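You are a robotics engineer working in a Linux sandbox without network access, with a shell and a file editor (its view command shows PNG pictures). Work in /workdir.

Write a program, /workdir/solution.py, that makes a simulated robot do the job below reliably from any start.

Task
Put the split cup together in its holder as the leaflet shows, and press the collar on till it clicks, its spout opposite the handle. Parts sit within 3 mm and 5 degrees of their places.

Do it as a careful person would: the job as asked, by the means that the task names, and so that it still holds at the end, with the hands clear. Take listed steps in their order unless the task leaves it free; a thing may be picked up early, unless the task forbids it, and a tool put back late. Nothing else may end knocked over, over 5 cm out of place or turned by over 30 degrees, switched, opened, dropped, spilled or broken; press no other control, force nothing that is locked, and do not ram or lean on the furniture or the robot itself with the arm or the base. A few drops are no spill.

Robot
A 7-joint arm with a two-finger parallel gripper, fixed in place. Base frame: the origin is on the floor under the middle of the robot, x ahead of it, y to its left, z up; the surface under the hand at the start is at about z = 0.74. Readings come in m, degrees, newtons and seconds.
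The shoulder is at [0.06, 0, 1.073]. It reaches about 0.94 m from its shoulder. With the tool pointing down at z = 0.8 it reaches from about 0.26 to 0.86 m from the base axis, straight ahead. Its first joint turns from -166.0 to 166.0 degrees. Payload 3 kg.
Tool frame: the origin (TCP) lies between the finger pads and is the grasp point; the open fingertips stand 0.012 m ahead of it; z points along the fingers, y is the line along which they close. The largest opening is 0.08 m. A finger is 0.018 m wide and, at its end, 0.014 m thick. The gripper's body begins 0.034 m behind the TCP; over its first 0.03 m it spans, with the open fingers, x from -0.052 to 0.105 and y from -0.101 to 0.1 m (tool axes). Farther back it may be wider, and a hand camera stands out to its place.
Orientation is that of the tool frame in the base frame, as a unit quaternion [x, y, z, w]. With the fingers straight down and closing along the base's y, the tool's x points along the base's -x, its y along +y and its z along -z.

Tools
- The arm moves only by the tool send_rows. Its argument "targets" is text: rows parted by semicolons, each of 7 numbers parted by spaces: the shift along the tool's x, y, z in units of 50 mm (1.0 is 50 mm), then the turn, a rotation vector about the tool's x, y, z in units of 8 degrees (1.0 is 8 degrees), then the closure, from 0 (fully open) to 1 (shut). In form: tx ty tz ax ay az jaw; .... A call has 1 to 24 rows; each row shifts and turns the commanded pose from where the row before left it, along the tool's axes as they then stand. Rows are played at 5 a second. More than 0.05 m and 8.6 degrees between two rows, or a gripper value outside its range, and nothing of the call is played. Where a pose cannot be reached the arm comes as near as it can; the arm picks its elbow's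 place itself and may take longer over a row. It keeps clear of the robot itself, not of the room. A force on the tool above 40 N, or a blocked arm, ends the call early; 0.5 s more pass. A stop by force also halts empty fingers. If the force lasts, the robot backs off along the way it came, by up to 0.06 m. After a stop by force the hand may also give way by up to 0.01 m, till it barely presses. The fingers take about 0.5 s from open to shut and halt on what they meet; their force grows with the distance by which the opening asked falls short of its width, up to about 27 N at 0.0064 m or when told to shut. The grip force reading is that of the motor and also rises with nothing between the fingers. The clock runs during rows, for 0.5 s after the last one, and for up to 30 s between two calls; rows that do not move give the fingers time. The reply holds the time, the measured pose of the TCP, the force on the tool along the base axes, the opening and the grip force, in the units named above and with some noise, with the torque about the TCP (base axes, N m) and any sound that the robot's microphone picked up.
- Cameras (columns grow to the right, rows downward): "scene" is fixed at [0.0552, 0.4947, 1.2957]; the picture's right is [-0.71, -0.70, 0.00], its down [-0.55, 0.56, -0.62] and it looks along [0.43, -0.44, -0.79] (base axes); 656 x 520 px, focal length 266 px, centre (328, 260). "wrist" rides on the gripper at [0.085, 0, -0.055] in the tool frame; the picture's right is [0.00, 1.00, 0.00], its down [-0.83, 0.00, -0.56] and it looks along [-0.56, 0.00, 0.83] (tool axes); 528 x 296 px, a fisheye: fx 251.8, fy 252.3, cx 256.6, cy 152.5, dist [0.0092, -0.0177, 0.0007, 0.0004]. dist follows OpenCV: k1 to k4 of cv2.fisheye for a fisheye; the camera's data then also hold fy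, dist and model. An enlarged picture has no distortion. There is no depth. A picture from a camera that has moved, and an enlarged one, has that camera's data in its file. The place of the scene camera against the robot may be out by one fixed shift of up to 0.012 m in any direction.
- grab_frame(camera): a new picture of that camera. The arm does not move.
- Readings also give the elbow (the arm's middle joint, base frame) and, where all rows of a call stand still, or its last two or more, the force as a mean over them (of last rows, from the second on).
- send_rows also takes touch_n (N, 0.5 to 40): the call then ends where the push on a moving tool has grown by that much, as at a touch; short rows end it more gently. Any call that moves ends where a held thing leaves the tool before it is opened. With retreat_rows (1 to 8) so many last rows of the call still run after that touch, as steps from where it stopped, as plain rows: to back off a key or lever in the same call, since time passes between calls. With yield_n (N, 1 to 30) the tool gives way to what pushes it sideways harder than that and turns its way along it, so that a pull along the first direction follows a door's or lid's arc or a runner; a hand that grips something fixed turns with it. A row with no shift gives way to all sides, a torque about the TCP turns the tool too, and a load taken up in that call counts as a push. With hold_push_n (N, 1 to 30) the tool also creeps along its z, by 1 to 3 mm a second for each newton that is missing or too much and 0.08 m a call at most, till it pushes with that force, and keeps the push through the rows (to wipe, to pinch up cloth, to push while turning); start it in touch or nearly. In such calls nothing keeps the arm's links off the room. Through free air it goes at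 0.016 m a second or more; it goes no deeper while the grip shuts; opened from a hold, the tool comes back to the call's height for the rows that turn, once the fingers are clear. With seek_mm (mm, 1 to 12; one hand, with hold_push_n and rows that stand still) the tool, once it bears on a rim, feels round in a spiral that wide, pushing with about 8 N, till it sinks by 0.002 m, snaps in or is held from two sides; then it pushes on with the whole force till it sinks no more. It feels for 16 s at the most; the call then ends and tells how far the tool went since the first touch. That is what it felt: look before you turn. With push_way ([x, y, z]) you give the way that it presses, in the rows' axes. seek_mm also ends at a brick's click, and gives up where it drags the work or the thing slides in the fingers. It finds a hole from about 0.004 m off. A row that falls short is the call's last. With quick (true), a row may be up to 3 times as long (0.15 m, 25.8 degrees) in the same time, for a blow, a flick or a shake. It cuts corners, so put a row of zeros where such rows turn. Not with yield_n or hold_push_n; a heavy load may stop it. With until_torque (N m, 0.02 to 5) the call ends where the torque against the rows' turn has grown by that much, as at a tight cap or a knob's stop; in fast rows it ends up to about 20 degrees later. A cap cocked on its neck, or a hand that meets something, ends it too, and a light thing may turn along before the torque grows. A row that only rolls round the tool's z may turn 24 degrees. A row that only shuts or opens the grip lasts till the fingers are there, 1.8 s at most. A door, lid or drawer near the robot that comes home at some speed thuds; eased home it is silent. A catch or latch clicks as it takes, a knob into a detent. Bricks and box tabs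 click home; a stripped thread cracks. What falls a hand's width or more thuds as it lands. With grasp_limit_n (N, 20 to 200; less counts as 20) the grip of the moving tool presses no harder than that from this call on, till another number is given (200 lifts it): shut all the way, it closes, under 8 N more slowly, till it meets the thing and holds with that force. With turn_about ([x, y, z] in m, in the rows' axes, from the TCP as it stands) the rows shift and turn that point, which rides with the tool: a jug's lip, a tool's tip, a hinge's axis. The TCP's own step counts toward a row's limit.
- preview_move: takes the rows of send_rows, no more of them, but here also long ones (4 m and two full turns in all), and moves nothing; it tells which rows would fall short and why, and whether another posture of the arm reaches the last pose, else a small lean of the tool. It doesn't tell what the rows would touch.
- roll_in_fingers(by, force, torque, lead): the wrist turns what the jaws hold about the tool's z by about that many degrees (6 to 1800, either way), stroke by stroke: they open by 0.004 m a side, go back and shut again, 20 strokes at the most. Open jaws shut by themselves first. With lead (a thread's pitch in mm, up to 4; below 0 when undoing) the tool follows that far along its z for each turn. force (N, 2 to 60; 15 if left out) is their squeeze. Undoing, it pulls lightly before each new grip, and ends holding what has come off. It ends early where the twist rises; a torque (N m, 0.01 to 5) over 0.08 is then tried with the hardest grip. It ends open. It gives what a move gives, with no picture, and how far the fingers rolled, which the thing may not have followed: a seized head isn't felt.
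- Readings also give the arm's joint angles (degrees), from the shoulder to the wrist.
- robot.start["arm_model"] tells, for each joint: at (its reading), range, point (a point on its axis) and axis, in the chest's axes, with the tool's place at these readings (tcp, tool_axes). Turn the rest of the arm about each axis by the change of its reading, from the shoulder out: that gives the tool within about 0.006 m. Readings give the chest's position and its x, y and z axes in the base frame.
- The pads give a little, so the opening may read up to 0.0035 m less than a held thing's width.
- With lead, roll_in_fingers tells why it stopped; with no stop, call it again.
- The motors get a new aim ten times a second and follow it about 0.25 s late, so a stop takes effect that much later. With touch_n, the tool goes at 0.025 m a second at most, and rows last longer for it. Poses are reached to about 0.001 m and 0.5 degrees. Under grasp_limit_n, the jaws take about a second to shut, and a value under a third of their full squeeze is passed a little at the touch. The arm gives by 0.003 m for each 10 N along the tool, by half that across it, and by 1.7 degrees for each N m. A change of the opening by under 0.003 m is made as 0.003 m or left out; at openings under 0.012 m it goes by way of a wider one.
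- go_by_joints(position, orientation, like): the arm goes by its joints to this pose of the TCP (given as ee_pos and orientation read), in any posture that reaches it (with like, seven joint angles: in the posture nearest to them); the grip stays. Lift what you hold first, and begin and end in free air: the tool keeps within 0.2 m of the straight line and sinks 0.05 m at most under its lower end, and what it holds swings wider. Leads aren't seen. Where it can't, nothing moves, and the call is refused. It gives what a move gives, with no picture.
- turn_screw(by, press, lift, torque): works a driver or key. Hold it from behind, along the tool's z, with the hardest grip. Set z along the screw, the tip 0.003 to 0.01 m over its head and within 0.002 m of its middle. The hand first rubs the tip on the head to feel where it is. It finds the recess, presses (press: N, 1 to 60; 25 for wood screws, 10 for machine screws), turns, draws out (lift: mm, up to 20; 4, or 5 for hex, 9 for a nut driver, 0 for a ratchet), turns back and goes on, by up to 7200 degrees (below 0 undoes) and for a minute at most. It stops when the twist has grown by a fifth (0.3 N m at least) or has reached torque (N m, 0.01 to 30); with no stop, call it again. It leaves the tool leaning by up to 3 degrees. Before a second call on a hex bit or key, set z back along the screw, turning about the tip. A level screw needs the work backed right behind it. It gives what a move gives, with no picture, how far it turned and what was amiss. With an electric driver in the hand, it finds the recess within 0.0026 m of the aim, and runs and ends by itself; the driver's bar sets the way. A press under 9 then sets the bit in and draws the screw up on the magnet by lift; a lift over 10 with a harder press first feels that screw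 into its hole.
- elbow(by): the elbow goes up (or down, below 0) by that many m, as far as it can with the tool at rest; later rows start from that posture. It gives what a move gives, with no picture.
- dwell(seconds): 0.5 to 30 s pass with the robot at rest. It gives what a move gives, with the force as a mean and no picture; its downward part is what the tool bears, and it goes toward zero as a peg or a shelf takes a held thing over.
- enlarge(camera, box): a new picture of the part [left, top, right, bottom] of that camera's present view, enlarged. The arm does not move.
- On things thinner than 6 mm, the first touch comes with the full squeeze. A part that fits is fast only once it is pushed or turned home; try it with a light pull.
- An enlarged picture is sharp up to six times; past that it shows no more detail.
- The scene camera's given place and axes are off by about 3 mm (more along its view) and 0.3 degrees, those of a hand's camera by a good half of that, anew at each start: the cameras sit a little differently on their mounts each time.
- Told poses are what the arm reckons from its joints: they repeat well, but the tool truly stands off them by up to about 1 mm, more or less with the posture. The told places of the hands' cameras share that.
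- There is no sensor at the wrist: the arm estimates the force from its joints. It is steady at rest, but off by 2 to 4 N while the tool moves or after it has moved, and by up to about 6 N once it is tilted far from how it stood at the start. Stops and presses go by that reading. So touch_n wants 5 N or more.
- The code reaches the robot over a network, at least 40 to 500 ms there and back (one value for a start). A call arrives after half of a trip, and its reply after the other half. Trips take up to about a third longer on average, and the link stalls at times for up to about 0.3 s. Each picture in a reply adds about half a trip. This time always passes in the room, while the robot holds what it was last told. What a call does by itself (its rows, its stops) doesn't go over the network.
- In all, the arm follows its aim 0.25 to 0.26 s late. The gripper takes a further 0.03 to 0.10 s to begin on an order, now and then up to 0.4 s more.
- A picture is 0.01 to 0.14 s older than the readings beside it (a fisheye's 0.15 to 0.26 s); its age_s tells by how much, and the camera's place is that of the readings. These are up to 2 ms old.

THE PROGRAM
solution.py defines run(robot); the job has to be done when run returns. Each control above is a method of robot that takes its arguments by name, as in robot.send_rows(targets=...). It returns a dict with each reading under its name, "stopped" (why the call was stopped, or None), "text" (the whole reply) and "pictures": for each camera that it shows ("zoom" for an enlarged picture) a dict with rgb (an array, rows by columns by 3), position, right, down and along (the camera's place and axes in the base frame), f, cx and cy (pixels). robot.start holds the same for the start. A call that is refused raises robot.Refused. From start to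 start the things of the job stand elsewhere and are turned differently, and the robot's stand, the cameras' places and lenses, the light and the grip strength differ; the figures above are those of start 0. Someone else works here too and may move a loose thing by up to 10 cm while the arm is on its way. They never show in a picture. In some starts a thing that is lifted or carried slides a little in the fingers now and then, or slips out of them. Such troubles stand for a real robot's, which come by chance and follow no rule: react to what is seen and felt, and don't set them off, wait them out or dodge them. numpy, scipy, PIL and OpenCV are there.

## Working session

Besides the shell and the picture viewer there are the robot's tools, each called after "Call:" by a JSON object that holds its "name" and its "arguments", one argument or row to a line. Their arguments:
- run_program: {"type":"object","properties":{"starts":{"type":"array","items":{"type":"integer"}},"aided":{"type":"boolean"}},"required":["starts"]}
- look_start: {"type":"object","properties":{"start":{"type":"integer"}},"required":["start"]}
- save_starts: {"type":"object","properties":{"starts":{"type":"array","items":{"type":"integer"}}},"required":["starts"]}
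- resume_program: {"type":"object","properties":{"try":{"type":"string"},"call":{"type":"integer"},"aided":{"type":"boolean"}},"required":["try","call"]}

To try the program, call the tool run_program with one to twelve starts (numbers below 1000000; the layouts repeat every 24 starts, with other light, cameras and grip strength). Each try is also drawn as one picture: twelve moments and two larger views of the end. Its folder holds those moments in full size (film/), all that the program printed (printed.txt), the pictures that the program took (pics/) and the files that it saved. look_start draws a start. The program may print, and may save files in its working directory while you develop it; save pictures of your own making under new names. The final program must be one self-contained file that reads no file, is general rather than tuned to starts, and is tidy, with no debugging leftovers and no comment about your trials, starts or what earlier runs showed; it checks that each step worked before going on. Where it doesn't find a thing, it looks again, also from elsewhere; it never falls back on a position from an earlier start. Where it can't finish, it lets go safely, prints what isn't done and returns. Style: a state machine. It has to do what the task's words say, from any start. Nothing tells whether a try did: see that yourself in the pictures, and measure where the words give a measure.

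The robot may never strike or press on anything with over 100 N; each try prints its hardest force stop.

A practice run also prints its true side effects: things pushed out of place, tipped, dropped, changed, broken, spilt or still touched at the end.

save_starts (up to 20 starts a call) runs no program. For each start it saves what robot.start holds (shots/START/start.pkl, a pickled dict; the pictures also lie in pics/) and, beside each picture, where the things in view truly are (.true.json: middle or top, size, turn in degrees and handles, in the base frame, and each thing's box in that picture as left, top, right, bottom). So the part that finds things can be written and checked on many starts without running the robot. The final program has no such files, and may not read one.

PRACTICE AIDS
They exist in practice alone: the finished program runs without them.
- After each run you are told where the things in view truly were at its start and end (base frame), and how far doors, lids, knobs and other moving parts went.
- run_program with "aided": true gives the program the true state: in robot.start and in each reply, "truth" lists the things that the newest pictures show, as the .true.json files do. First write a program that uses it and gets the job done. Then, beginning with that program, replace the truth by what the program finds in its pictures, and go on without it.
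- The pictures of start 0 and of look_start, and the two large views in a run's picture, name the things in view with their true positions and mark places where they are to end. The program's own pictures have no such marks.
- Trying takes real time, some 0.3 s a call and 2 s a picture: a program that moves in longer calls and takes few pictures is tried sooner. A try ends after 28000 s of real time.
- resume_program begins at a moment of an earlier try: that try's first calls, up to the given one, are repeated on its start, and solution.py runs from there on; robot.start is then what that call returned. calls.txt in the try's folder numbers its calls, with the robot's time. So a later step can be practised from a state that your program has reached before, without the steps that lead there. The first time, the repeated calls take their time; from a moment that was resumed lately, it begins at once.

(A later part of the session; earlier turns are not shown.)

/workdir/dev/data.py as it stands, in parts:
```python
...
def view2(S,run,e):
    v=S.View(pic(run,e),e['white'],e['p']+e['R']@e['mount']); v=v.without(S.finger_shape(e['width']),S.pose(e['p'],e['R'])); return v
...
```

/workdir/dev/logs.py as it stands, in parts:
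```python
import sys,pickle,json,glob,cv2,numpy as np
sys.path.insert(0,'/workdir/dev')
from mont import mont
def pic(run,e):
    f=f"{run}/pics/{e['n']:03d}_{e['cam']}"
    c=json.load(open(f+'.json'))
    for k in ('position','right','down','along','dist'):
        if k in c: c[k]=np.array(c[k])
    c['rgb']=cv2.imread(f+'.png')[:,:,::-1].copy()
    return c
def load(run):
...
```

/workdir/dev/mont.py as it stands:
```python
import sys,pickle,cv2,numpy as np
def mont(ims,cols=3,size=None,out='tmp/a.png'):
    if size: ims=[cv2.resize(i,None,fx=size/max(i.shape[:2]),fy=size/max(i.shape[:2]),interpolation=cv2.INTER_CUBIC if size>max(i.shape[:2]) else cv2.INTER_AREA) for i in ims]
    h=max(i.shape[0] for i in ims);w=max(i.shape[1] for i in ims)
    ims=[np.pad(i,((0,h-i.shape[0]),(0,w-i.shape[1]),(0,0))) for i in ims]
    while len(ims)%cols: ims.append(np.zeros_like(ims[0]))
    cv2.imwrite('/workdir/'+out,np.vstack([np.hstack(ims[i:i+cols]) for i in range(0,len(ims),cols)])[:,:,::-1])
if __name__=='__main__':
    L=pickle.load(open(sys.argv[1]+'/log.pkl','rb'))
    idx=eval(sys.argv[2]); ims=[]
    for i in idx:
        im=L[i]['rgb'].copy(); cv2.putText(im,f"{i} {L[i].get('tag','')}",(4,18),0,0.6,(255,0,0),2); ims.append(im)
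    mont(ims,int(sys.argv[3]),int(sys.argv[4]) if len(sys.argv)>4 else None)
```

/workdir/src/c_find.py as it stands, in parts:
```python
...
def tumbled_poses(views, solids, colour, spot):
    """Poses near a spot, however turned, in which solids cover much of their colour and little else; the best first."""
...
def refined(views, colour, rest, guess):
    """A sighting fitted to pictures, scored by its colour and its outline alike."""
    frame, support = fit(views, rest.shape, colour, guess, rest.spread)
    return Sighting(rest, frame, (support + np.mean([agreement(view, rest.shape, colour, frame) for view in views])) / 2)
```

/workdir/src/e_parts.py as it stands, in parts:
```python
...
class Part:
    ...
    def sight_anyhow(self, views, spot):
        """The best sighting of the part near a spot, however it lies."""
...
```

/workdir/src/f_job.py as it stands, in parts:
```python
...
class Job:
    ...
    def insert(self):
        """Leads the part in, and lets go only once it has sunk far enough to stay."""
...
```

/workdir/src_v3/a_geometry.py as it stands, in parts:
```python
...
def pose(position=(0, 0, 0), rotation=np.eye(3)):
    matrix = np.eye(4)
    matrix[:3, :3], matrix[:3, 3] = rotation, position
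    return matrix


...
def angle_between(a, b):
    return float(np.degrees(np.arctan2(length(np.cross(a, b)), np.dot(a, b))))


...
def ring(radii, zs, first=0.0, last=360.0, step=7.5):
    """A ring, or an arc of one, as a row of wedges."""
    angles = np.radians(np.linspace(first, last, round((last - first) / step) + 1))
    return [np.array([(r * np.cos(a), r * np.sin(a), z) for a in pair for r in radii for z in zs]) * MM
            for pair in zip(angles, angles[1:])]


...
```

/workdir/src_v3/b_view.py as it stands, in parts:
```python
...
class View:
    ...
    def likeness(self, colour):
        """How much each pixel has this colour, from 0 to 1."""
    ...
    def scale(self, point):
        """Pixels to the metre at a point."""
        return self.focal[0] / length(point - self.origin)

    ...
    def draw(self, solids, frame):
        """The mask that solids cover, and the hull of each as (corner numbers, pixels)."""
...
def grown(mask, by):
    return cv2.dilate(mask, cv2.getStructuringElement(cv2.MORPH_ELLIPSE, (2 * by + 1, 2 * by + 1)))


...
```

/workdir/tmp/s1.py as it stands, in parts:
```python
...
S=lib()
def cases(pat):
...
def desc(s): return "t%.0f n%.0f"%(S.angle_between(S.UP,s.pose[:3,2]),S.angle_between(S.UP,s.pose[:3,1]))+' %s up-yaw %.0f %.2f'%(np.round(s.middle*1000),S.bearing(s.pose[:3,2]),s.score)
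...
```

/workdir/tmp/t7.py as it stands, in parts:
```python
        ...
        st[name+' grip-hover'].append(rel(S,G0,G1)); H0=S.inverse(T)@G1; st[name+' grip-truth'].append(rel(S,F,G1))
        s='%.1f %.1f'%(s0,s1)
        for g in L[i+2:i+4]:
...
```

```bash
cd /workdir; sed -n '/#186/,/#250/p' runs/054_start20/out.txt | cut -c1-170 | grep -v REFUSED | head -16; sed -n 192,202p runs/054_start20/calls.txt | tr '\n' ';'; python3 dev/logs.py 3 500 "runs/054_start20:search long#23,inspect long#2,search long#24" 2>&1 | tail -1; python3 - <<'E'
import sys; sys.path.insert(0,'/workdir/dev')
from logs import *
L=load('runs/054_start20'); es=[e for e in L if 175<e['n']<215][:6]
ims=[]
for e in es:
    im=pic('runs/054_start20',e)['rgb']; cv2.putText(im,f"{e['n']} {e['tag']}",(4,18),0,0.6,(255,0,0),2); ims.append(im)
mont(ims,3,480)
E
```

```text
set_down long divider #186 t348 Q [38.9, 53.6, 54.6, 97.5, -49.7, 57.8, -110.4]
   touch [5.5, -0.4, -6.8] [-0.5, -2.9, 2.0]
scoop long divider #193 t362
   STOP stopped in row 2: the force on the tool passed its limit at 40 N (the readings are from after the stop); the commanded pose is now the measured one [0.1919, 0.653
recover long divider #198 t374 Q [12.9, 72.1, 63.1, 109.5, -50.3, 24.4, -133.4]
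   OFF [-0.2, 3.8, 4.2, -1.2, -0.4, 0.3] [10.6, 67.8, 67.7, 111.1, -47.6, 28.8, -131.8]
inspect long divider #199 t375 Q [10.6, 67.8, 67.7, 111.1, -47.6, 28.8, -131.8]
   cup [155.4, 687.2] 0.41 mount [-0.8, -0.8, 0.9]
find long divider #202 t380 Q [39.6, 47.0, 49.7, 94.7, -41.1, 58.1, -77.2]
search long divider #202 t380 Q [39.6, 47.0, 49.7, 94.7, -41.1, 58.1, -77.2]
   sight t90 n90 [107.0, 533.0, 822.0] -113.0 0.27
find long divider #248 t494 Q [-59.9, -17.2, 140.1, 127.4, 16.6, 40.7, -113.5]
   sight t1 n89 [139.0, 643.0, 783.0] 98.0 0.6
approach long divider #250 t501 Q [-39.8, -8.3, 120.5, 120.8, 8.6, 55.5, -6.7]
192 360.9 s send_rows;193 362.1 s send_rows;194 363.2 s send_rows;195 366.0 s send_rows;196 370.6 s send_rows;197 371.7 s send_rows;198 373.7 s send_rows;199 375.1 s send_rows;200 376.3 s send_rows;201 379.6 s send_rows;202 379.9 s enlarge;
```

View /workdir/tmp/a.png

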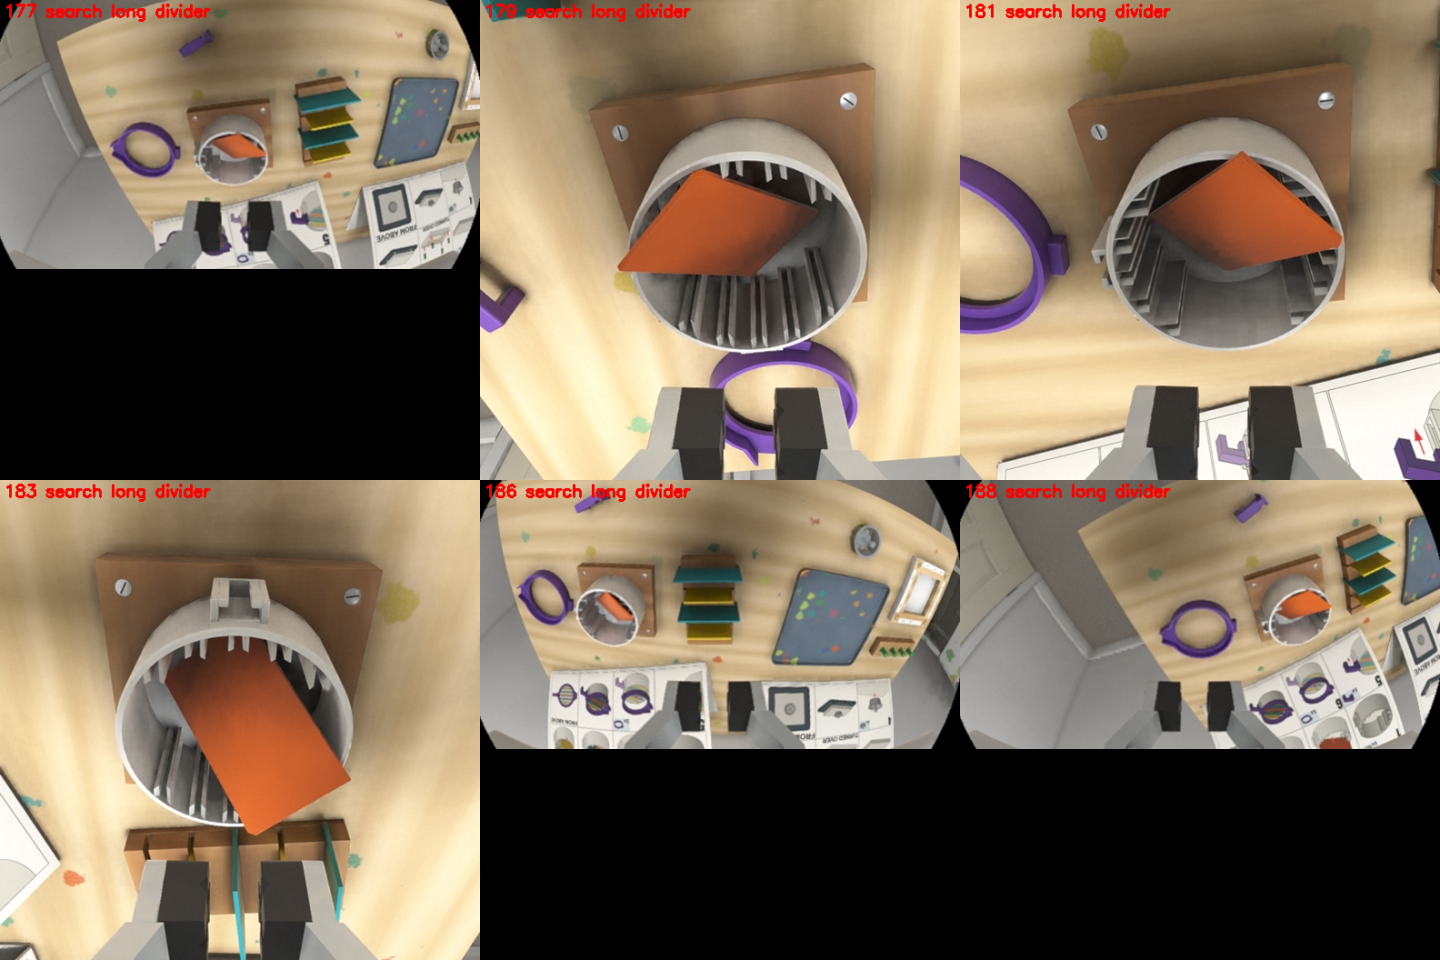

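```bash
cd /workdir; python3 - <<'E'
import sys; sys.path.insert(0,'/workdir/dev')
from logs import *
L=load('runs/054_start20'); i=max(k for k,e in enumerate(L) if e['tag'].startswith('inspect')); es=L[i:i+3]
ims=[]
for e in es:
    im=pic('runs/054_start20',e)['rgb']; cv2.putText(im,f"{e['n']} {e['tag']} w{e['width']}",(4,18),0,0.6,(255,0,0),2); ims.append(im)
mont(ims,3,480)
E
```

```text
(no output)
```

View /workdir/tmp/a.png

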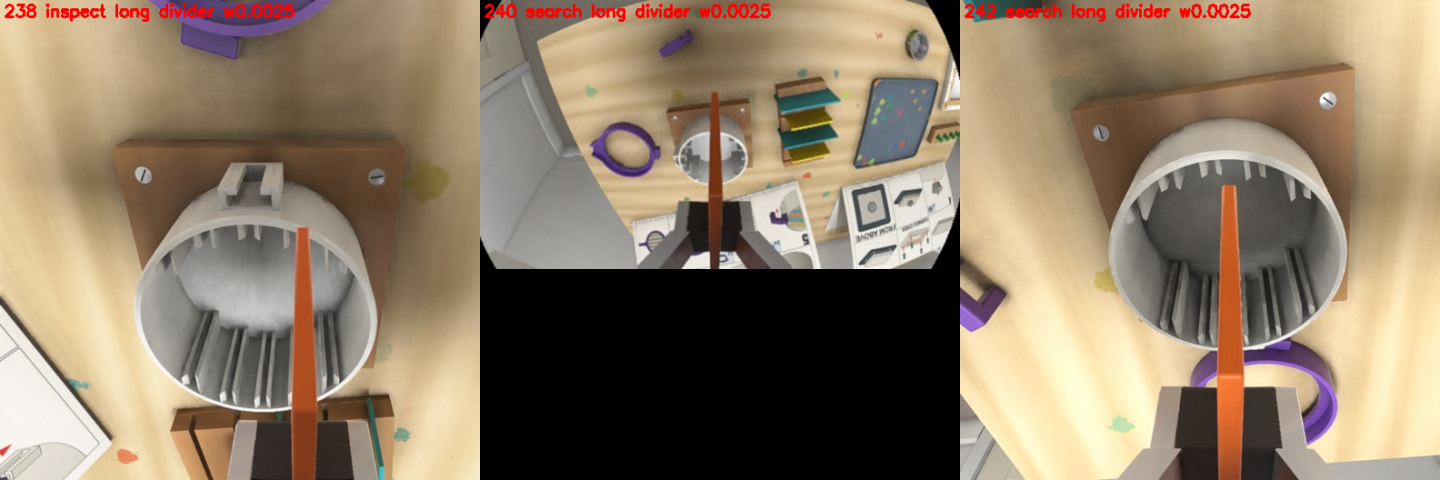

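```bash
cd /workdir; cat > tmp/s8.py <<'E'
import sys; sys.path.insert(0,'tmp')
from s1 import *
for pat in('054_start20','048_start147'):
  for run,es,sp,part in list(cases(pat))[:3]:
    V=[view2(S,run,e) for e in es]; sp=es[0]['cup'][:3,3]-.01*S.UP; t=time.time()
    anyhow=S.replace(part.rest,shape=part.shape,spread=(8,8,8,15,15,15))
    P=S.tumbled_poses(V,part.shape,part.colour,sp); t1=time.time()
    R=[S.refined(V,part.colour,anyhow,p) for p in P]
    print(run,'%.1f %.1f'%(t1-t,time.time()-t1),' '.join('%d/%d:%.2f'%(min(a:=S.angle_between(S.UP,p[:3,1]),180-a),min(b:=S.angle_between(S.UP,r.pose[:3,1]),180-b),r.score) for p,r in zip(P,R)))
E
python3 tmp/s8.py
```

```text
runs/054_start20 2.5 1.4 64/59:0.19 64/59:0.12 71/73:0.12 70/69:0.09 70/89:0.19 71/78:0.13 73/87:0.10 64/62:0.08 74/70:0.17 64/61:0.16 80/82:0.42 69/64:0.10 81/82:0.42 69/64:0.10 77/75:0.15 80/82:0.42 70/67:0.11 80/82:0.42 68/74:0.16 69/77:0.20 72/69:0.10 79/82:0.42 69/62:0.21 66/60:0.14 65/62:0.21 63/60:0.19 66/61:0.15 63/62:0.22 65/71:0.15 55/59:0.18 67/72:0.21 72/84:0.33 71/76:0.20 73/85:0.34 66/64:0.24 69/64:0.24 70/64:0.24 61/51:0.13 81/67:0.24 63/66:0.08
runs/054_start20 2.3 1.3 50/47:0.60 50/47:0.61 51/47:0.60 51/47:0.60 51/47:0.60 50/47:0.60 52/47:0.60 51/47:0.60 50/47:0.60 51/46:0.60 51/47:0.60 50/47:0.60 51/47:0.60 52/47:0.60 50/47:0.60 51/47:0.60 51/47:0.60 49/47:0.60 51/47:0.60 50/49:0.52 51/49:0.52 50/48:0.44 49/49:0.52 51/49:0.52 51/48:0.46 48/49:0.52 50/48:0.45 51/48:0.45 50/49:0.52 50/49:0.51 50/49:0.51 51/49:0.52 51/49:0.51 50/49:0.52 50/49:0.52 49/49:0.52 51/49:0.52 52/49:0.52 51/49:0.52 52/47:0.60
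runs/054_start20 2.3 1.5 50/49:0.52 50/49:0.52 49/46:0.60 49/49:0.52 49/48:0.51 50/49:0.52 49/49:0.52 50/49:0.53 50/46:0.60 50/46:0.60 49/46:0.60 51/49:0.53 50/46:0.60 50/46:0.60 50/49:0.53 50/48:0.59 51/46:0.60 50/46:0.60 50/49:0.52 50/49:0.53 49/47:0.59 50/49:0.52 50/49:0.52 50/49:0.52 51/49:0.53 50/49:0.52 50/49:0.52 51/49:0.52 50/49:0.52 50/49:0.52 52/49:0.57 54/49:0.56 50/43:0.61 50/43:0.61 53/48:0.59 51/48:0.59 53/48:0.59 52/48:0.60 53/49:0.55 51/48:0.59
runs/048_start147 2.4 1.3 52/47:0.52 51/47:0.52 51/47:0.52 51/47:0.53 51/47:0.52 51/47:0.52 51/47:0.52 53/47:0.52 52/47:0.52 51/47:0.52 51/47:0.52 51/47:0.53 51/47:0.52 50/47:0.53 53/48:0.50 53/47:0.53 51/47:0.52 52/47:0.52 51/47:0.52 51/47:0.52 52/47:0.52 50/47:0.52 52/47:0.52 53/47:0.52 52/47:0.52 51/47:0.52 52/47:0.53 52/47:0.52 50/47:0.52 52/47:0.52 52/47:0.53 51/47:0.52 51/47:0.52 50/48:0.50 51/48:0.50 50/48:0.50 53/49:0.52 52/48:0.50 51/46:0.54 50/46:0.54
runs/048_start147 2.2 1.3 49/48:0.51 49/47:0.51 49/47:0.51 49/47:0.52 48/47:0.51 50/48:0.52 48/47:0.52 51/48:0.52 50/48:0.51 49/48:0.51 50/47:0.51 50/48:0.51 50/48:0.52 49/48:0.51 49/48:0.52 48/48:0.52 50/49:0.51 50/48:0.49 51/48:0.49 51/48:0.49 47/48:0.51 51/48:0.49 51/48:0.49 50/48:0.49 50/49:0.51 49/48:0.49 52/48:0.49 50/49:0.51 50/48:0.49 50/48:0.49 50/49:0.51 51/48:0.49 51/48:0.49 51/49:0.48 50/49:0.51 50/48:0.53 49/48:0.53 50/49:0.51 50/49:0.51 48/49:0.51
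runs/048_start147 2.2 1.2 49/47:0.50 49/48:0.50 49/48:0.51 48/47:0.50 50/48:0.48 50/48:0.51 49/48:0.51 51/48:0.48 50/48:0.51 49/47:0.50 49/48:0.51 53/52:0.40 51/48:0.51 51/48:0.51 50/47:0.50 50/47:0.51 51/48:0.48 49/48:0.50 50/48:0.51 50/47:0.51 52/49:0.48 50/48:0.51 49/48:0.48 50/47:0.50 51/48:0.49 53/48:0.51 48/48:0.50 50/48:0.50 50/49:0.46 51/49:0.49 50/48:0.50 51/48:0.50 52/48:0.51 49/49:0.51 52/48:0.50 50/48:0.49 49/48:0.49 50/48:0.49 49/48:0.49 50/48:0.49
```

```bash
cd /workdir; cat > tmp/s8.py <<'E'
import sys; sys.path.insert(0,'tmp')
from s1 import *
import copy
def into(v,cup,colour):
    body=v.draw(S.CUP_BODY,cup)[0]
    op,rim=(v.draw([np.vstack(S.ring((r,),(0,)))],cup)[0] for r in(47,54))
    front=S.grown(np.uint8((v.likeness(colour)>.5)&(rim==0)),int(5e-3*v.scale(cup[:3,3])))
    w=copy.copy(v); w.hidden=v.hidden|((body>op)&(front==0)); return w
for pat,idx in(('054_start20',[0,1,2,3]),('048_start147',[0,1,2]),('054_start14',[0]),('054_start1[3679]',None),('044_start*',None)):
  for i,(run,es,sp,part) in enumerate(cases(pat)):
    if idx and i not in idx or sp[2]<.8 or (idx is None and i>14): continue
    V=[view2(S,run,e) for e in es]; cup=es[0]['cup']; sp=cup[:3,3]-.01*S.UP
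    a=part.sight_anyhow(V,sp); b=part.sight_anyhow([into(v,cup,part.colour) for v in V],sp)
    print(run[5:],i,part.name,desc(a),'|',desc(b),flush=True)
E
python3 tmp/s8.py
```

```text
054_start20 0 long divider t84 n83 [185. 686. 802.] up-yaw -56 0.42 | t83 n83 [185. 686. 802.] up-yaw -56 0.44
054_start20 1 long divider t84 n49 [151. 673. 782.] up-yaw -49 0.51 | t84 n49 [150. 673. 782.] up-yaw -49 0.48
054_start20 2 long divider t84 n49 [150. 673. 781.] up-yaw -50 0.52 | t84 n49 [150. 673. 781.] up-yaw -50 0.49
054_start20 3 long divider t84 n132 [151. 674. 782.] up-yaw -50 0.52 | t89 n41 [151. 680. 783.] up-yaw -48 0.67
048_start147 0 long divider t90 n39 [556. 413. 782.] up-yaw -60 0.67 | t94 n134 [550. 414. 778.] up-yaw -58 0.52
048_start147 1 long divider t85 n46 [554. 407. 780.] up-yaw -65 0.50 | t96 n131 [549. 415. 776.] up-yaw -58 0.51
048_start147 2 long divider t90 n141 [557. 413. 782.] up-yaw -61 0.66 | t95 n133 [550. 415. 778.] up-yaw -59 0.49
054_start14 0 medium divider t90 n78 [525. 369. 795.] up-yaw 136 0.60 | t90 n78 [525. 369. 794.] up-yaw -44 0.65
```

```bash
cd /workdir; ls; wc -l src/*.py; cat dev/build.sh; cp -r src src_v4
```

```text
dev
pics
runs
shots
solution.py
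src
src_v1
src_v2
src_v3
start0
tmp
  143 src/a_geometry.py
  199 src/b_view.py
  162 src/c_find.py
  173 src/d_arm.py
  255 src/e_parts.py
  622 src/f_job.py
 1554 total
#!/bin/sh
# dev/build.sh [final]
cd /workdir; cat src/*.py > solution.py
[ "$1" = final ] || cat dev/tail.py >> solution.py
python3 -c "import solution" && rm -rf __pycache__; wc -l solution.py
```

```bash
cd /workdir; cat src/f_job.py
```

```text
# ---------------------------------------------------------------- choosing and measuring a hold

CARRY_GAP = 35 * MM
TOUCH_N = 10
LEAST_SUPPORT = 0.45
GRIP_ERRORS = [np.array([x, 0, 0]) * MM for x in (-7, -3, 3, 7)]
SLIDES = [np.array([0, 0, z]) * MM for z in (2, 8, 14, 20, 26)]


def hand_boxes(opening):
    """Boxes around the fingers, their links, the gripper's body and the camera, by two corners in the tool's frame."""
    gap = opening / 2 / MM
    return np.array([((-10, -gap - 15, -99), (10, gap + 15, 12)), ((-10, -gap - 32, -99), (10, gap + 32, -12)),
                     ((-52, -101, -99), (35, 101, -34)), ((35, -25, -99), (105, 25, -34))]) * MM


def clearance(tool, opening, points):
    """How far the hand stays from points; below 0 it meets them."""
    local = place(inverse(tool), points)
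    return min(np.maximum(low - local, local - high).max(1).min() for low, high in hand_boxes(opening))


def above_table(tool, opening):
    """How far the hand's lowest corner stays above the table."""
    return tool[2, 3] + (hand_boxes(opening) * tool[2, :3]).min(1).sum(1).min() - TABLE_Z


def strain(tool):
    """What speaks against a pose of the tool for the arm's sake."""
    return awkwardness(tool) / 5 + max(0.01 - spare_reach(tool), 0) * 100 - spare_reach(tool)


class Surroundings:
    """What lies around a stray part: points on known things, and views of the table, the first from high above."""

    def __init__(self, obstacles, views, stray, cup):
        self.obstacles, self.views, self.middle, self.cup = obstacles, views, stray.middle, cup[:3, 3]
        self.free = np.maximum(views[0].likeness(BARE_WOOD), grown(views[0].draw(stray.rest.shape, stray.pose)[0], 3))

    def clutter(self, points):
        """How much of the table under some points isn't bare, the stray part aside."""
        pixels = self.views[0].project(points * (1, 1, 0) + TABLE_Z * UP)
        return 1 - (sample(self.free, pixels) * self.views[0].shows(pixels)).mean()

    def crowding(self, tool, opening):
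        """How much of the fingers' place no view shows as free air, with bare table behind it."""
        gap = opening / 2 / MM
        points = place(tool, np.vstack(both_sides(box((-8, 8), (gap + 2, gap + 13), (-8, 0, 8)))))
        seen = [sample(view.likeness(BARE_WOOD), view.project(points)) * view.shows(view.project(points)) for view in self.views]
        return 1 - np.max(seen, 0).mean()

    def room(self, plan):
        """How far the hand stays from known things and from the table, at both ends of a plan."""
        tools, opening = (plan.stand @ plan.grip.pose, shifted(plan.goal @ plan.grip.pose, 3 * MM * UP)), plan.grip.opening
        return min(min(clearance(tool, opening, self.obstacles), above_table(tool, opening)) for tool in tools)

    def hindrance(self, spot):
        """What speaks against a spot of the table for taking a part up there."""
        around = spot + [far * heading(way) for far in (0.02, 0.045, 0.06, 0.075) for way in range(0, 360, 15)]
        tall = self.obstacles[self.obstacles[:, 2] > BLOCK_Z + 0.015]
        return (self.clutter(around) + 30 * max(0.03 - spare_reach(downward(spot, 0)), 0)
                + 10 * max(0.115 - np.hypot(*(tall - spot).T[:2]).min(), 0) + 5 * max(0.4 - length((spot - SHOULDER)[:2]), 0))

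    def bare_spot(self):
        spots = [self.cup + far * heading(way) - 0.05 * UP for far in (0.18, 0.23) for way in range(0, 360, 10)]
        return min(spots, key=self.hindrance)

    def way_out(self, face):
        """For drawing a part, given by points on it, onto bare table: the shut hand's pose on it, and the shift."""
        def way_cost(by):
            return self.hindrance(self.middle + by) + length(by) * (0.5 + 50 * self.clutter(face + np.linspace(0, by, 12)[:, None]))

        def tool_cost(tool):
            way = [shifted(tool, shift * share) for share in (0, 0.25, 0.5, 1)]
            return (max(strain(step) + 400 * max(0.01 - clearance(step, 0, self.obstacles), 0) for step in way)
                    + 40 * length(tool[:3, 3] - self.middle) + 60 * tool[2, 3] + tilt_of(tool) / 20)

        shift = min((far * heading(way) for way in range(0, 360, 10) for far in np.arange(0.04, 0.2, 0.02)), key=way_cost)
        tools = [advanced(downward(tip, yaw) @ pose(rotation=turn(y=lean)), -FINGERTIP)
                 for tip in (self.middle + face[::4]) / 2 for yaw in range(0, 360, 20) for lean in (0, 12)]
        return min(tools, key=tool_cost), shift


# ---------------------------------------------------------------- the job

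class Job:
    """The state machine. Each state is a method that does one step, checks it and returns the next state."""
    MOST_VISITS = 16
    LOOKOUTS = [(0, 0), (0, 0.17), (0, -0.17), (-0.15, 0), (0, 0.33), (0, -0.33)]
    # Azimuth, distance from the shoulder's axis, height and yaw: off the mast, over the shoulder and to the front.
    WAY_ROUND_MAST = [(130, 0.53, 1.1, 20), (150, 0.5, 1.2, 90), (170, 0.42, 1.28, 130), (175, 0.25, 1.32, 140),
                      (175, 0.08, 1.32, 130), (60, 0.15, 1.32, 80), (70, 0.45, 1.1, 70)]
    NUDGES = [(0, 0), (0, 0), (1, 0), (-1, 0), (0, 1), (0, -1), (2, 1), (-2, -1), (2, -1), (-2, 1), (0, 2), (0, -2)]

    def __init__(self, robot):
        self.arm = Arm(robot)
        self.todo, self.done = parts_in_order(), []
        self.hints = self.places_to_look(robot.start)
        self.cup = self.around = self.sighting = self.plan = self.hold = None
        self.turn_to_next()

    def turn_to_next(self):
        self.home = False       # whether the part has been felt or heard to reach its seat
        self.visits, self.failed_grips, self.false_sightings = Counter(), [], []

    @property
    def part(self):
        return self.todo[0]

    @property
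    def elusive(self):
        """Whether the handle or the collar has escaped the usual grips so often that it had better be moved first."""
        return len(self.failed_grips) > 2 and not isinstance(self.part, Divider)

    def run(self):
        state = self.get_ready
        while state:
            self.visits[state] += 1
            try:
                state = state() if self.visits[state] <= self.MOST_VISITS else self.give_up()
            except (Mishap, self.arm.robot.Refused):
                state = self.recover

    # -------- the cup

    @staticmethod
    def places_to_look(start):
        """Where the first pictures show the cup, then places all round the robot's front."""
        spots = [spot_cup(View(picture, white_of(picture))) for picture in start["pictures"].values()]
        ahead = azimuth(np.array(start["ee_pos"]))
        arc = [SHOULDER + 0.62 * heading(np.clip(ahead + by, -105, 105)) for by in (0, 35, -35, 70, -70)]
        return [spot for spot in spots if spot is not None] + arc

    def overlook(self, spot, beyond=0.0, left=0.0):
        """Takes the camera high above a spot of the table, or a little off it."""
        spot = spot + beyond * heading(azimuth(spot)) + left * heading(azimuth(spot) + 90)
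        self.arm.travel(at_height(downward(spot - 0.14 * heading(azimuth(spot)), azimuth(spot)), TABLE_Z + 0.28))
        if abs(self.arm.joints[2]) > 75:
            self.arm.unwind()

    def view_cup(self, yaw, back=0.0):
        """A close picture of the cup and of the place of its handle, looking along a yaw."""
        middle = self.cup[:3, 3]
        self.arm.travel(downward(middle + 0.085 * UP - 0.02 * heading(azimuth(middle)) - back * heading(yaw), yaw))
        solids = [*CUP_BODY, place(Handle.seat, np.vstack(HANDLE_SHAPE))] if back else CUP_BODY
        return self.arm.look(solids, self.cup, 0.022)

    def get_ready(self):
        """Frees the arm if it begins behind the mast of its stand."""
        def station(side, distance, z, yaw):
            return at_height(downward(SHOULDER + distance * heading(side), yaw), z)

        if abs(azimuth(self.arm.tool[:3, 3])) < 90 or self.arm.can_go(station(40, 0.45, 1.05, 40)):
            return self.survey
        for waypoint in self.WAY_ROUND_MAST:
            with suppress(Mishap):
                self.arm.go(station(*waypoint))
        return self.get_ready

    def survey(self):
        if not self.hints:
            return self.give_up
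        self.overlook(self.hints.pop(0))
        self.arm.unwind()
        spot = spot_cup(self.arm.look())
        if spot is not None:
            self.overlook(spot)
            self.arm.white = white_of(self.arm.picture())
            spot = spot_cup(self.arm.look())
        if spot is None:
            return self.survey
        self.cup = pose(spot)
        return self.gauge

    def gauge(self):
        """Measures the rim from three sides, which gives the cup's place and the camera's in the hand."""
        arm, views, turns, rims = self.arm, [], [], []
        for by in (0, -90, 90):
            views.append(self.view_cup(azimuth(self.cup[:3, 3]) + by))
            rim, support = fit_rim(views[-1], fit_rim(views[-1], self.cup, 14, 3)[0], 4, 3)
            if support < 0.6:
                return self.survey
            self.cup = at_height(pose(rim[:3, 3]), RIM_Z)
            turns.append(arm.tool[:3, :3])
            rims.append(rim[:3, 3] - RIM_Z * UP)
        unknowns = np.vstack([np.c_[np.eye(3)[:, :2], -rotation] for rotation in turns])
        x, y, *offset = np.linalg.lstsq(unknowns, np.concatenate(rims), rcond=None)[0]
        if length(unknowns @ [x, y, *offset] - np.concatenate(rims)) > 3 * MM:
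            return self.survey
        arm.mount = arm.mount + offset
        for view, rotation in zip(views, turns):
            view.origin = view.origin + rotation @ offset
        self.cup = pose((x, y, RIM_Z), turn(z=spot_slot(views, (x, y, RIM_Z))))
        return self.inspect

    def remeasure_cup(self, view):
        """The cup has a little play in its holder. Keeps what is known of it where it doesn't show well."""
        rim, support = fit_rim(view, self.cup, 2, 0.3)
        if support > 0.7:
            self.cup = pose((*rim[:2, 3], RIM_Z), self.cup[:3, :3])

    def inspect(self):
        """Looks into the cup and turns to the first part that isn't in its seat."""
        view = self.view_cup(bearing(-self.cup[:3, 0]), back=0.025)
        if Collar().seating(view, self.cup) == MISSING:
            self.remeasure_cup(view)
            bare = Handle().seating(view, self.cup) == MISSING
            turned, support = fit_slot(view if bare else view.without(HANDLE_SHAPE, self.cup @ Handle.seat), self.cup, 5)
            self.cup = turned if support > 0.65 else self.cup
        while self.todo:
            seating = self.part.seating(view, self.cup, self.home)
            if seating == MISSING:
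                self.home = False
                return self.find
            if seating == ENTERED:
                if isinstance(self.part, Collar):
                    return self.press
                return self.search if self.visits[self.push_home] % 3 == 2 else self.push_home
            self.done.append(self.todo.pop(0))
            self.turn_to_next()
        return self.finish

    # -------- taking a part

    def apart(self, view):
        """A view without the one other part that has the colour of the handle or of the collar."""
        if isinstance(self.part, Collar):
            return view.without(HANDLE_SHAPE, self.cup @ Handle.seat)
        collar = Collar().sight(view) if isinstance(self.part, Handle) else None
        return view.without(COLLAR_SHAPE, collar.pose) if collar and collar.score > 0.6 else view

    def sight_part(self, view, expected=None):
        return self.part.sight(self.apart(view).without(CUP_BODY, self.cup), expected)

    def find(self):
        if self.part.astray or self.elusive:
            return self.search
        for beyond, left in self.LOOKOUTS:
            self.overlook(self.cup[:3, 3], beyond, left)
            view = self.arm.look()
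            for false in self.false_sightings[:-1]:
                view = view.without(false.rest.shape, false.pose)
            self.sighting = self.sight_part(view)
            if self.sighting and self.sighting.score > 0.4:
                return self.approach
        self.false_sightings = []
        return self.search

    def obstacles(self):
        """Points on what stands in the hand's way: the cup, its holder and the parts fitted so far."""
        side = np.linspace(-68, 68, 15)
        holder = [(x, y, -50) for x in side for y in side if np.hypot(x, y) > 53]
        fitted = [place(part.seat, part.marks()) for part in self.done]
        return place(self.cup, np.vstack([*CUP_RIM, *SLOT_BLOCK, np.array(holder) * MM, *fitted]))

    def drawbacks(self, plan):
        """What speaks against a plan, want of room aside."""
        take, put = plan.stand @ plan.grip.pose, plan.goal @ plan.grip.pose
        failures = sum(length(change_between(take, tool)) < 6 for tool in self.failed_grips)
        return strain(take) + strain(put) + plan.grip.drawback + 2 * failures + length(change_between(take, self.arm.tool)) / 300

    def best_plan(self, stand, grips):
        """The plan for fitting the part that the arm reaches, at both its ends, with the most room for the hand."""
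        part, obstacles = self.part, self.obstacles()

        def cost(plan):
            return self.drawbacks(plan) + 400 * max(0.012 - clearance(plan.tool, plan.grip.opening, obstacles), 0)

        return min((Plan(spun(stand, yaw), grip, self.cup @ part.seat) for grip in grips for yaw in part.alike), key=cost)

    def approach(self):
        """Hovers over the part and looks closely, till it is where the hand expects it."""
        arm, part, last = self.arm, self.part, self.sighting
        self.plan = first = self.best_plan(last.upright, part.grips)
        arm.opening = first.grip.opening
        arm.travel(first.hover)
        self.sighting = self.sight_part(arm.look(part.shape, last.pose, 0.025), last.middle)
        if not self.sighting or self.sighting.score < 0.55:
            part.astray = len(self.false_sightings) == 2
            self.false_sightings.append(last)
            self.failed_grips.append(first.tool)
            return self.find
        self.plan = self.best_plan(self.sighting.upright, part.grips)
        miss = change_between(first.hover, self.plan.hover)
        return self.approach if length(miss[:3]) > 12 or length(miss[3:]) > 12 else self.grasp

    def holding(self):
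        return -3 * MM < self.arm.width - self.plan.grip.width < 1.3 * MM and self.arm.width > 0.8 * MM

    def let_go(self):
        """Opens the fingers and draws them back."""
        self.hold = None
        self.arm.set_opening(self.plan.grip.opening)
        self.arm.go(advanced(self.arm.aim, -0.03))
        self.arm.rise(HOVER_Z)

    def grasp(self):
        arm, tool = self.arm, self.plan.tool
        arm.opening = self.plan.grip.opening
        arm.go(advanced(tool, min(tool[2, 3] - HOVER_Z + 0.01, -0.03)))
        arm.go(tool, step=0.005, touch=TOUCH_N)
        return self.pinch if arm.tool[2, 3] < tool[2, 3] + 2.5 * MM else self.back_off
< truncated lines 305-321 >
...back_off(self):
        self.failed_grips.append(self.plan.tool)
        self.let_go()
        return self.find

    def measure_hold(self, spread, wider_spread, shifts):
        """Measures the part in the fingers, where it may be off by one of the shifts. Tells how well it showed."""
        arm, part = self.arm, self.part
        corners = np.vstack(part.shape)
        view = arm.look([corners, corners - 0.025 * UP], arm.tool @ self.hold, 0.006)
        found, support = fit([view], part.held_shape, part.colour, arm.tool @ self.hold, spread, 2.5)
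        guesses = [arm.tool @ shifted(self.hold, shift) for shift in shifts]
        elsewhere = best_fit(view, part.held_shape, part.colour, guesses, wider_spread)
        if elsewhere[1] > support + 0.08:
            found, support = elsewhere
        if support > LEAST_SUPPORT:
            self.hold = part.settled(inverse(arm.tool) @ found, self.plan.grip)
        return support

    def measure_slide(self):
        return self.measure_hold(self.part.held_spread, self.part.slid_spread, SLIDES) > LEAST_SUPPORT

    def carry_height(self):
        """The tool's height at which the held part is clear of the cup and of the other parts."""
        lowest = place(self.arm.tool @ self.hold, np.vstack(self.part.shape))[:, 2].min()
        return self.arm.tool[2, 3] + RIM_Z + CARRY_GAP - lowest

    def lift(self):
        self.arm.go(advanced(self.arm.aim, -0.025), step=0.008)
        self.arm.rise(self.carry_height())
        self.measure_slide()
        if not self.holding():
            return self.recover
        return self.align if self.part.overlap(self.hold) > self.part.least_overlap else self.put_back

    def put_down(self, where):
        """Lowers the held part till it rests at a pose, and lets go."""
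        tool = within_reach(where @ inverse(self.hold), where[:3, 3])
        self.arm.rise(self.carry_height())
        self.arm.go(at_height(tool, max(self.carry_height(), tool[2, 3] + 0.03)))
        self.arm.go(shifted(tool, 0.03 * UP), step=0.01, touch=TOUCH_N)
        self.arm.go(shifted(tool, -1 * MM * UP), step=0.004, touch=TOUCH_N, pressing=True)
        self.let_go()

    def put_back(self):
        """Sets a part that is badly held down where it stood, to take it anew."""
        self.put_down(self.plan.stand)
        return self.find

    # -------- a part that has gone astray

    def stray_spots(self, view):
        """Where the part's colour shows, other than on parts that stand as they should; in the cup first."""
        part, view, middle = self.part, self.apart(view), self.cup[:3, 3]
        for other in self.done:
            view = view.without(other.shape, self.cup @ other.seat) if other.name == part.name else view
        in_cup = view.share(part.colour, view.draw(CUP_BODY, self.cup)[0] * ~view.hidden) > 0.03
        view = view.without(CUP_BODY, self.cup)
        tidy = part.sight(view) if isinstance(part, Divider) else None
        if tidy and tidy.score > 0.75:
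            view = view.without(part.shape, tidy.pose)
        spots = [view.on_level(pixel, BLOCK_Z) for pixel in patches(view, part.colour, part.least_stray_area, 0.15)]
        return [middle - 0.01 * UP] * in_cup + sorted(spots, key=lambda spot: length(spot - middle))

    def study(self, spot):
        """Close views of a spot from three sides."""
        views, frame = [], [box((-65, 65), (-65, 65), (-20, 30))]
        for yaw in azimuth(spot) + np.array([-90, 0, 100]):
            self.arm.travel(downward((*(spot - 0.02 * heading(yaw))[:2], RIM_Z + 0.1), yaw))
            views.append(self.apart(self.arm.look(frame, pose(spot))))
        return views

    def loose_parts(self, overview):
        """Points on the parts that wait for their turn."""
        overview = overview.without(CUP_BODY, self.cup)
        views, points = {self.part.colour: overview.without(self.part.shape, self.sighting.pose)}, []
        for other in reversed(self.todo[1:]):
            view = views.get(other.colour, overview)
            found = other.sight(view)
            if found and found.score > 0.45:
                points.append(place(found.upright, other.marks()))
                views[other.colour] = view.without(other.shape, found.pose)
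        return points

    def search(self):
        """Looks for a part that doesn't stand as it was laid out."""
        self.visits[self.push_home], studied = 0, []
        for beyond, left in self.LOOKOUTS[:4]:
            self.overlook(self.cup[:3, 3], beyond, left)
            overview = self.arm.look()
            for spot in self.stray_spots(overview):
                if length(spot - self.cup[:3, 3]) > 0.4 or any(length(spot - other) < 0.035 for other in studied):
                    continue
                studied.append(spot)
                views = self.study(spot)
                self.sighting = self.part.sight_anyhow(views, spot)
                if self.sighting.score < 0.55:
                    continue
                self.part.astray = self.sighting.rest is not self.part.rest or self.elusive
                if self.part.astray:
                    obstacles = np.vstack([self.obstacles(), *self.loose_parts(overview)])
                    self.around = Surroundings(obstacles, [overview, *views], self.sighting, self.cup)
                    return self.size_up
                if not isinstance(self.part, Divider):
                    return self.approach
        self.part.astray, self.failed_grips = False, []
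        return self.find

    def size_up(self):
        """Chooses how to get at a stray part."""
        part, around = self.part, self.around

        def cost(plan):
            tool = plan.stand @ plan.grip.pose
            return (self.drawbacks(plan) + tilt_of(tool) / 20 + 10 * around.crowding(tool, plan.grip.opening)
                    + 1500 * max(-2 * MM - around.room(plan), 0))

        def reachable(plan):
            take, put = plan.tool, within_reach(plan.goal @ plan.grip.pose)
            way = [self.arm.aim, take, at_height(take, HOVER_Z), at_height(put, HOVER_Z), put]
            return self.arm.can_go(*(step for ends in zip(way, way[1:]) for step in path_between(*ends, 1)[::-10][::-1]))

        plans = part.rescues(self.sighting.pose, self.cup, around.bare_spot())
        plans = sorted((plan for plan in plans if tilt_of(plan.stand @ plan.grip.pose) < 70), key=cost)
        if not plans:
            return self.search
        self.plan = next(filter(reachable, plans[:20]), plans[0])
        hemmed_in = around.room(self.plan) < -3.5 * MM or len(self.failed_grips) > (2 if self.plan.grip.width < 0.01 else 0)
        on_cup = length((self.sighting.middle - self.cup[:3, 3])[:2]) < 0.06
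        if on_cup or not hemmed_in:
            return self.salvage
        standing = sum(isinstance(other, Divider) and not other.astray for other in self.todo)
        if standing and self.sighting.middle[2] < BLOCK_Z + 0.01:
            # It can only be got at once the dividers that still stand in the block are out of the hand's way.
            self.todo.insert(standing, self.todo.pop(0))
            self.turn_to_next()
            return self.find
        return self.drag

    def drag(self):
        """Presses on a part that lies propped or hemmed in, and draws it out onto bare table."""
        arm, face = self.arm, place(self.sighting.pose, self.part.marks())
        tool, shift = self.around.way_out(face)
        arm.opening = 0
        arm.travel(at_height(tool, RIM_Z + 0.08))
        arm.go(at_height(tool, face[:, 2].max() + 0.02))
        arm.go(at_height(tool, TABLE_Z + FINGERTIP), step=0.005, touch=7, pressing=True)
        arm.draw_along(shift, push=7)
        arm.rise(HOVER_Z)
        self.failed_grips = []
        return self.search

    def salvage(self):
        """Grips a stray part as it lies, with the fingertips just off what it lies on."""
        arm, tool = self.arm, self.plan.tool
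        arm.opening = self.plan.grip.opening
        arm.travel(at_height(advanced(tool, -0.04), RIM_Z + 0.1))
        if arm.go(advanced(tool, -0.04), step=0.01, touch=TOUCH_N):
            return self.back_off
        if arm.go(advanced(tool, 4 * MM), step=0.004, touch=7, pressing=True):
            arm.go(advanced(arm.aim, -0.5 * MM))
        if (tool[:3, 3] - arm.tool[:3, 3]) @ tool[:3, 2] > 4.5 * MM or not self.close_on_part():
            return self.back_off
        arm.go(advanced(arm.aim, -0.03), step=0.006)
        return self.set_down

    def set_down(self):
        self.put_down(self.plan.goal)
        self.failed_grips = []
        return self.scoop if self.plan.goal[2, 3] > RIM_Z - 0.01 and self.plan.grip.width > 0.05 else self.search

    def scoop(self):
        """Takes the divider by the edge that juts out over the cup, stands it on the rim and grips it squarely."""
        arm, part, flat = self.arm, self.part, self.plan.goal
        raised = shifted(flat @ pose(rotation=turn(x=-52)), 6 * MM * UP)
        self.plan = self.best_plan(raised, [replace(part.grips[1], opening=40 * MM)])
        edge = part.height * UP
        under = shifted(self.plan.tool, place(flat, edge) - place(raised, edge) + 16 * MM * raised[:3, 1])
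        arm.opening = self.plan.grip.opening
        arm.rise(RIM_Z + 0.07)
        arm.go(advanced(under, -0.07))
        if arm.go(under, step=0.004, touch=TOUCH_N):
            return self.back_off
        arm.set_opening(30 * MM)
        arm.opening = 0
        arm.go(self.plan.tool, step=0.003, pressing=True)
        return self.stand_up if self.holding() else self.back_off

    def stand_up(self):
        """Stands the divider on the cup's rim and grips it anew, so that it sits squarely in the fingers."""
        arm, raised = self.arm, self.plan.stand
        outward = heading(bearing(raised[:3, 2]))
        upright = pose(self.cup[:3, 3] + 43 * MM * outward, turn(z=bearing(raised[:3, 0])))
        arm.go(shifted(upright @ self.plan.grip.pose, 0.025 * UP), step=0.006)
        arm.lift_elbow()
        arm.go(shifted(arm.aim, -0.04 * UP), step=0.003, touch=6, pressing=True)
        self.plan = Plan(upright, self.part.grips[0], self.plan.goal)
        arm.set_opening(self.plan.grip.opening)
        arm.go(self.plan.tool, step=0.004, touch=TOUCH_N)
        return self.pinch

    # -------- fitting it

    def entry(self):
        """The tool's pose at which the held part just enters, the point that does, and how far to go on."""
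        part, jams = self.part, self.visits[self.insert] - 1
        nudge = np.array(self.NUDGES[jams % len(self.NUDGES)] if jams > 0 else (0, 0)) * 0.7 * MM
        entry = self.cup @ shifted(part.seat, np.r_[nudge, part.travel])
        upright, mouth, depth = entry @ inverse(self.hold), place(entry, part.mouth), part.deepest(self.hold)
        if spare_reach(advanced(upright, depth)) < 0.004:
            depth = min(depth, part.least_depth + 5 * MM)
        return within_reach(upright, mouth, depth), mouth, depth

    def align(self):
        """Carries the part over its seat and measures both once more."""
        arm, part = self.arm, self.part
        arm.rise(self.carry_height())
        above = self.entry()[0]
        arm.go(advanced(above, -CARRY_GAP - (RIM_Z - (above @ self.hold)[2, 3])))
        if not (self.measure_slide() and self.holding()):
            return self.put_back if self.holding() else self.recover
        self.remeasure_cup(arm.look(CUP_RIM, self.cup).without(part.shape, arm.tool @ self.hold))
        return self.insert

    def insert(self):
        """Leads the part in, and lets go only once it has sunk far enough to stay."""
        arm, part = self.arm, self.part
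        tool, mouth, depth = self.entry()
        arm.go(advanced(tool, -CARRY_GAP))
        for attempt in range(5):
            if attempt:
                arm.go(advanced(tool, -6 * MM))
            if arm.go(advanced(tool, -2.5 * MM), step=0.004, touch=TOUCH_N):
                break
            miss = (place(arm.tool @ self.hold, part.mouth) - mouth) @ tool[:3, :2]
            if length(miss) < part.play:
                break
        arm.go(advanced(tool, depth), step=0.003, touch=TOUCH_N, pressing=True)
        sunk = (place(arm.tool @ self.hold, part.mouth) - mouth) @ tool[:3, 2]
        if sunk < part.least_depth:
            arm.go(advanced(tool, -0.02), step=0.01)
            return self.align
        self.home = isinstance(part, Handle) and sunk > part.travel - 1.5 * MM
        self.let_go()
        return self.inspect

    def push_home(self):
        """Pushes a part that stands proud down with shut fingers."""
        arm, seat = self.arm, self.cup @ self.part.seat
        top = place(seat, self.part.height * UP)
        tool = within_reach(downward(top + FINGERTIP * UP, bearing(-seat[:3, 0])), top)
        arm.opening = 0
        arm.travel(shifted(tool, 0.065 * UP))
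        arm.go(shifted(tool, -8 * MM * UP), step=0.004, touch=12, pressing=True)
        self.home = arm.tool[2, 3] < tool[2, 3] + 2 * MM
        arm.rise(RIM_Z + 0.08)
        return self.inspect

    def press(self):
        """Presses on the collar's ledge, with one finger on either side, a little harder each time till it clicks."""
        arm, ledge = self.arm, place(self.cup @ Collar.seat, 11.5 * MM * UP)
        yaw = azimuth(ledge) + 45 * ((self.visits[self.press] - 1) % 4)
        tool = within_reach(downward(ledge + FINGERTIP * UP, yaw), ledge)
        arm.opening = 71 * MM
        arm.travel(shifted(tool, 0.05 * UP))
        arm.go(shifted(tool, 0.02 * UP))
        arm.go(shifted(tool, -8 * MM * UP), step=0.003, touch=6, pressing=True)
        for stroke in (7, 2, 2, 2, 2):
            if "snap" not in arm.heard:
                arm.go(shifted(arm.aim, -stroke * MM * UP), step=0.002, pressing=True)
        self.home = "snap" in arm.heard
        arm.rise(RIM_Z + 0.08)
        return self.inspect

    # -------- ends and mishaps

    def recover(self):
        """After a blocked move or a slip: backs off, and finds out how things stand."""
        self.arm.rise(RIM_Z + 0.08)
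        if self.hold is not None and self.holding():
            if np.allclose(self.plan.goal, self.cup @ self.part.seat, atol=0.02):
                return self.align
            self.failed_grips.append(self.plan.tool)
            return self.put_back
        self.hold = None
        return self.survey if self.cup is None else self.inspect

    def finish(self):
        self.arm.rise(RIM_Z + 0.15)
        print("Done: the dividers and the handle are in their seats, and the collar has clicked.")

    def give_up(self):
        with suppress(Mishap, self.arm.robot.Refused):
            if self.hold is not None:
                self.put_back()
        with suppress(Mishap, self.arm.robot.Refused):
            self.arm.rise(RIM_Z + 0.15)
        print("Not done:", ", ".join(part.name for part in self.todo))


def run(robot):
    Job(robot).run()
```

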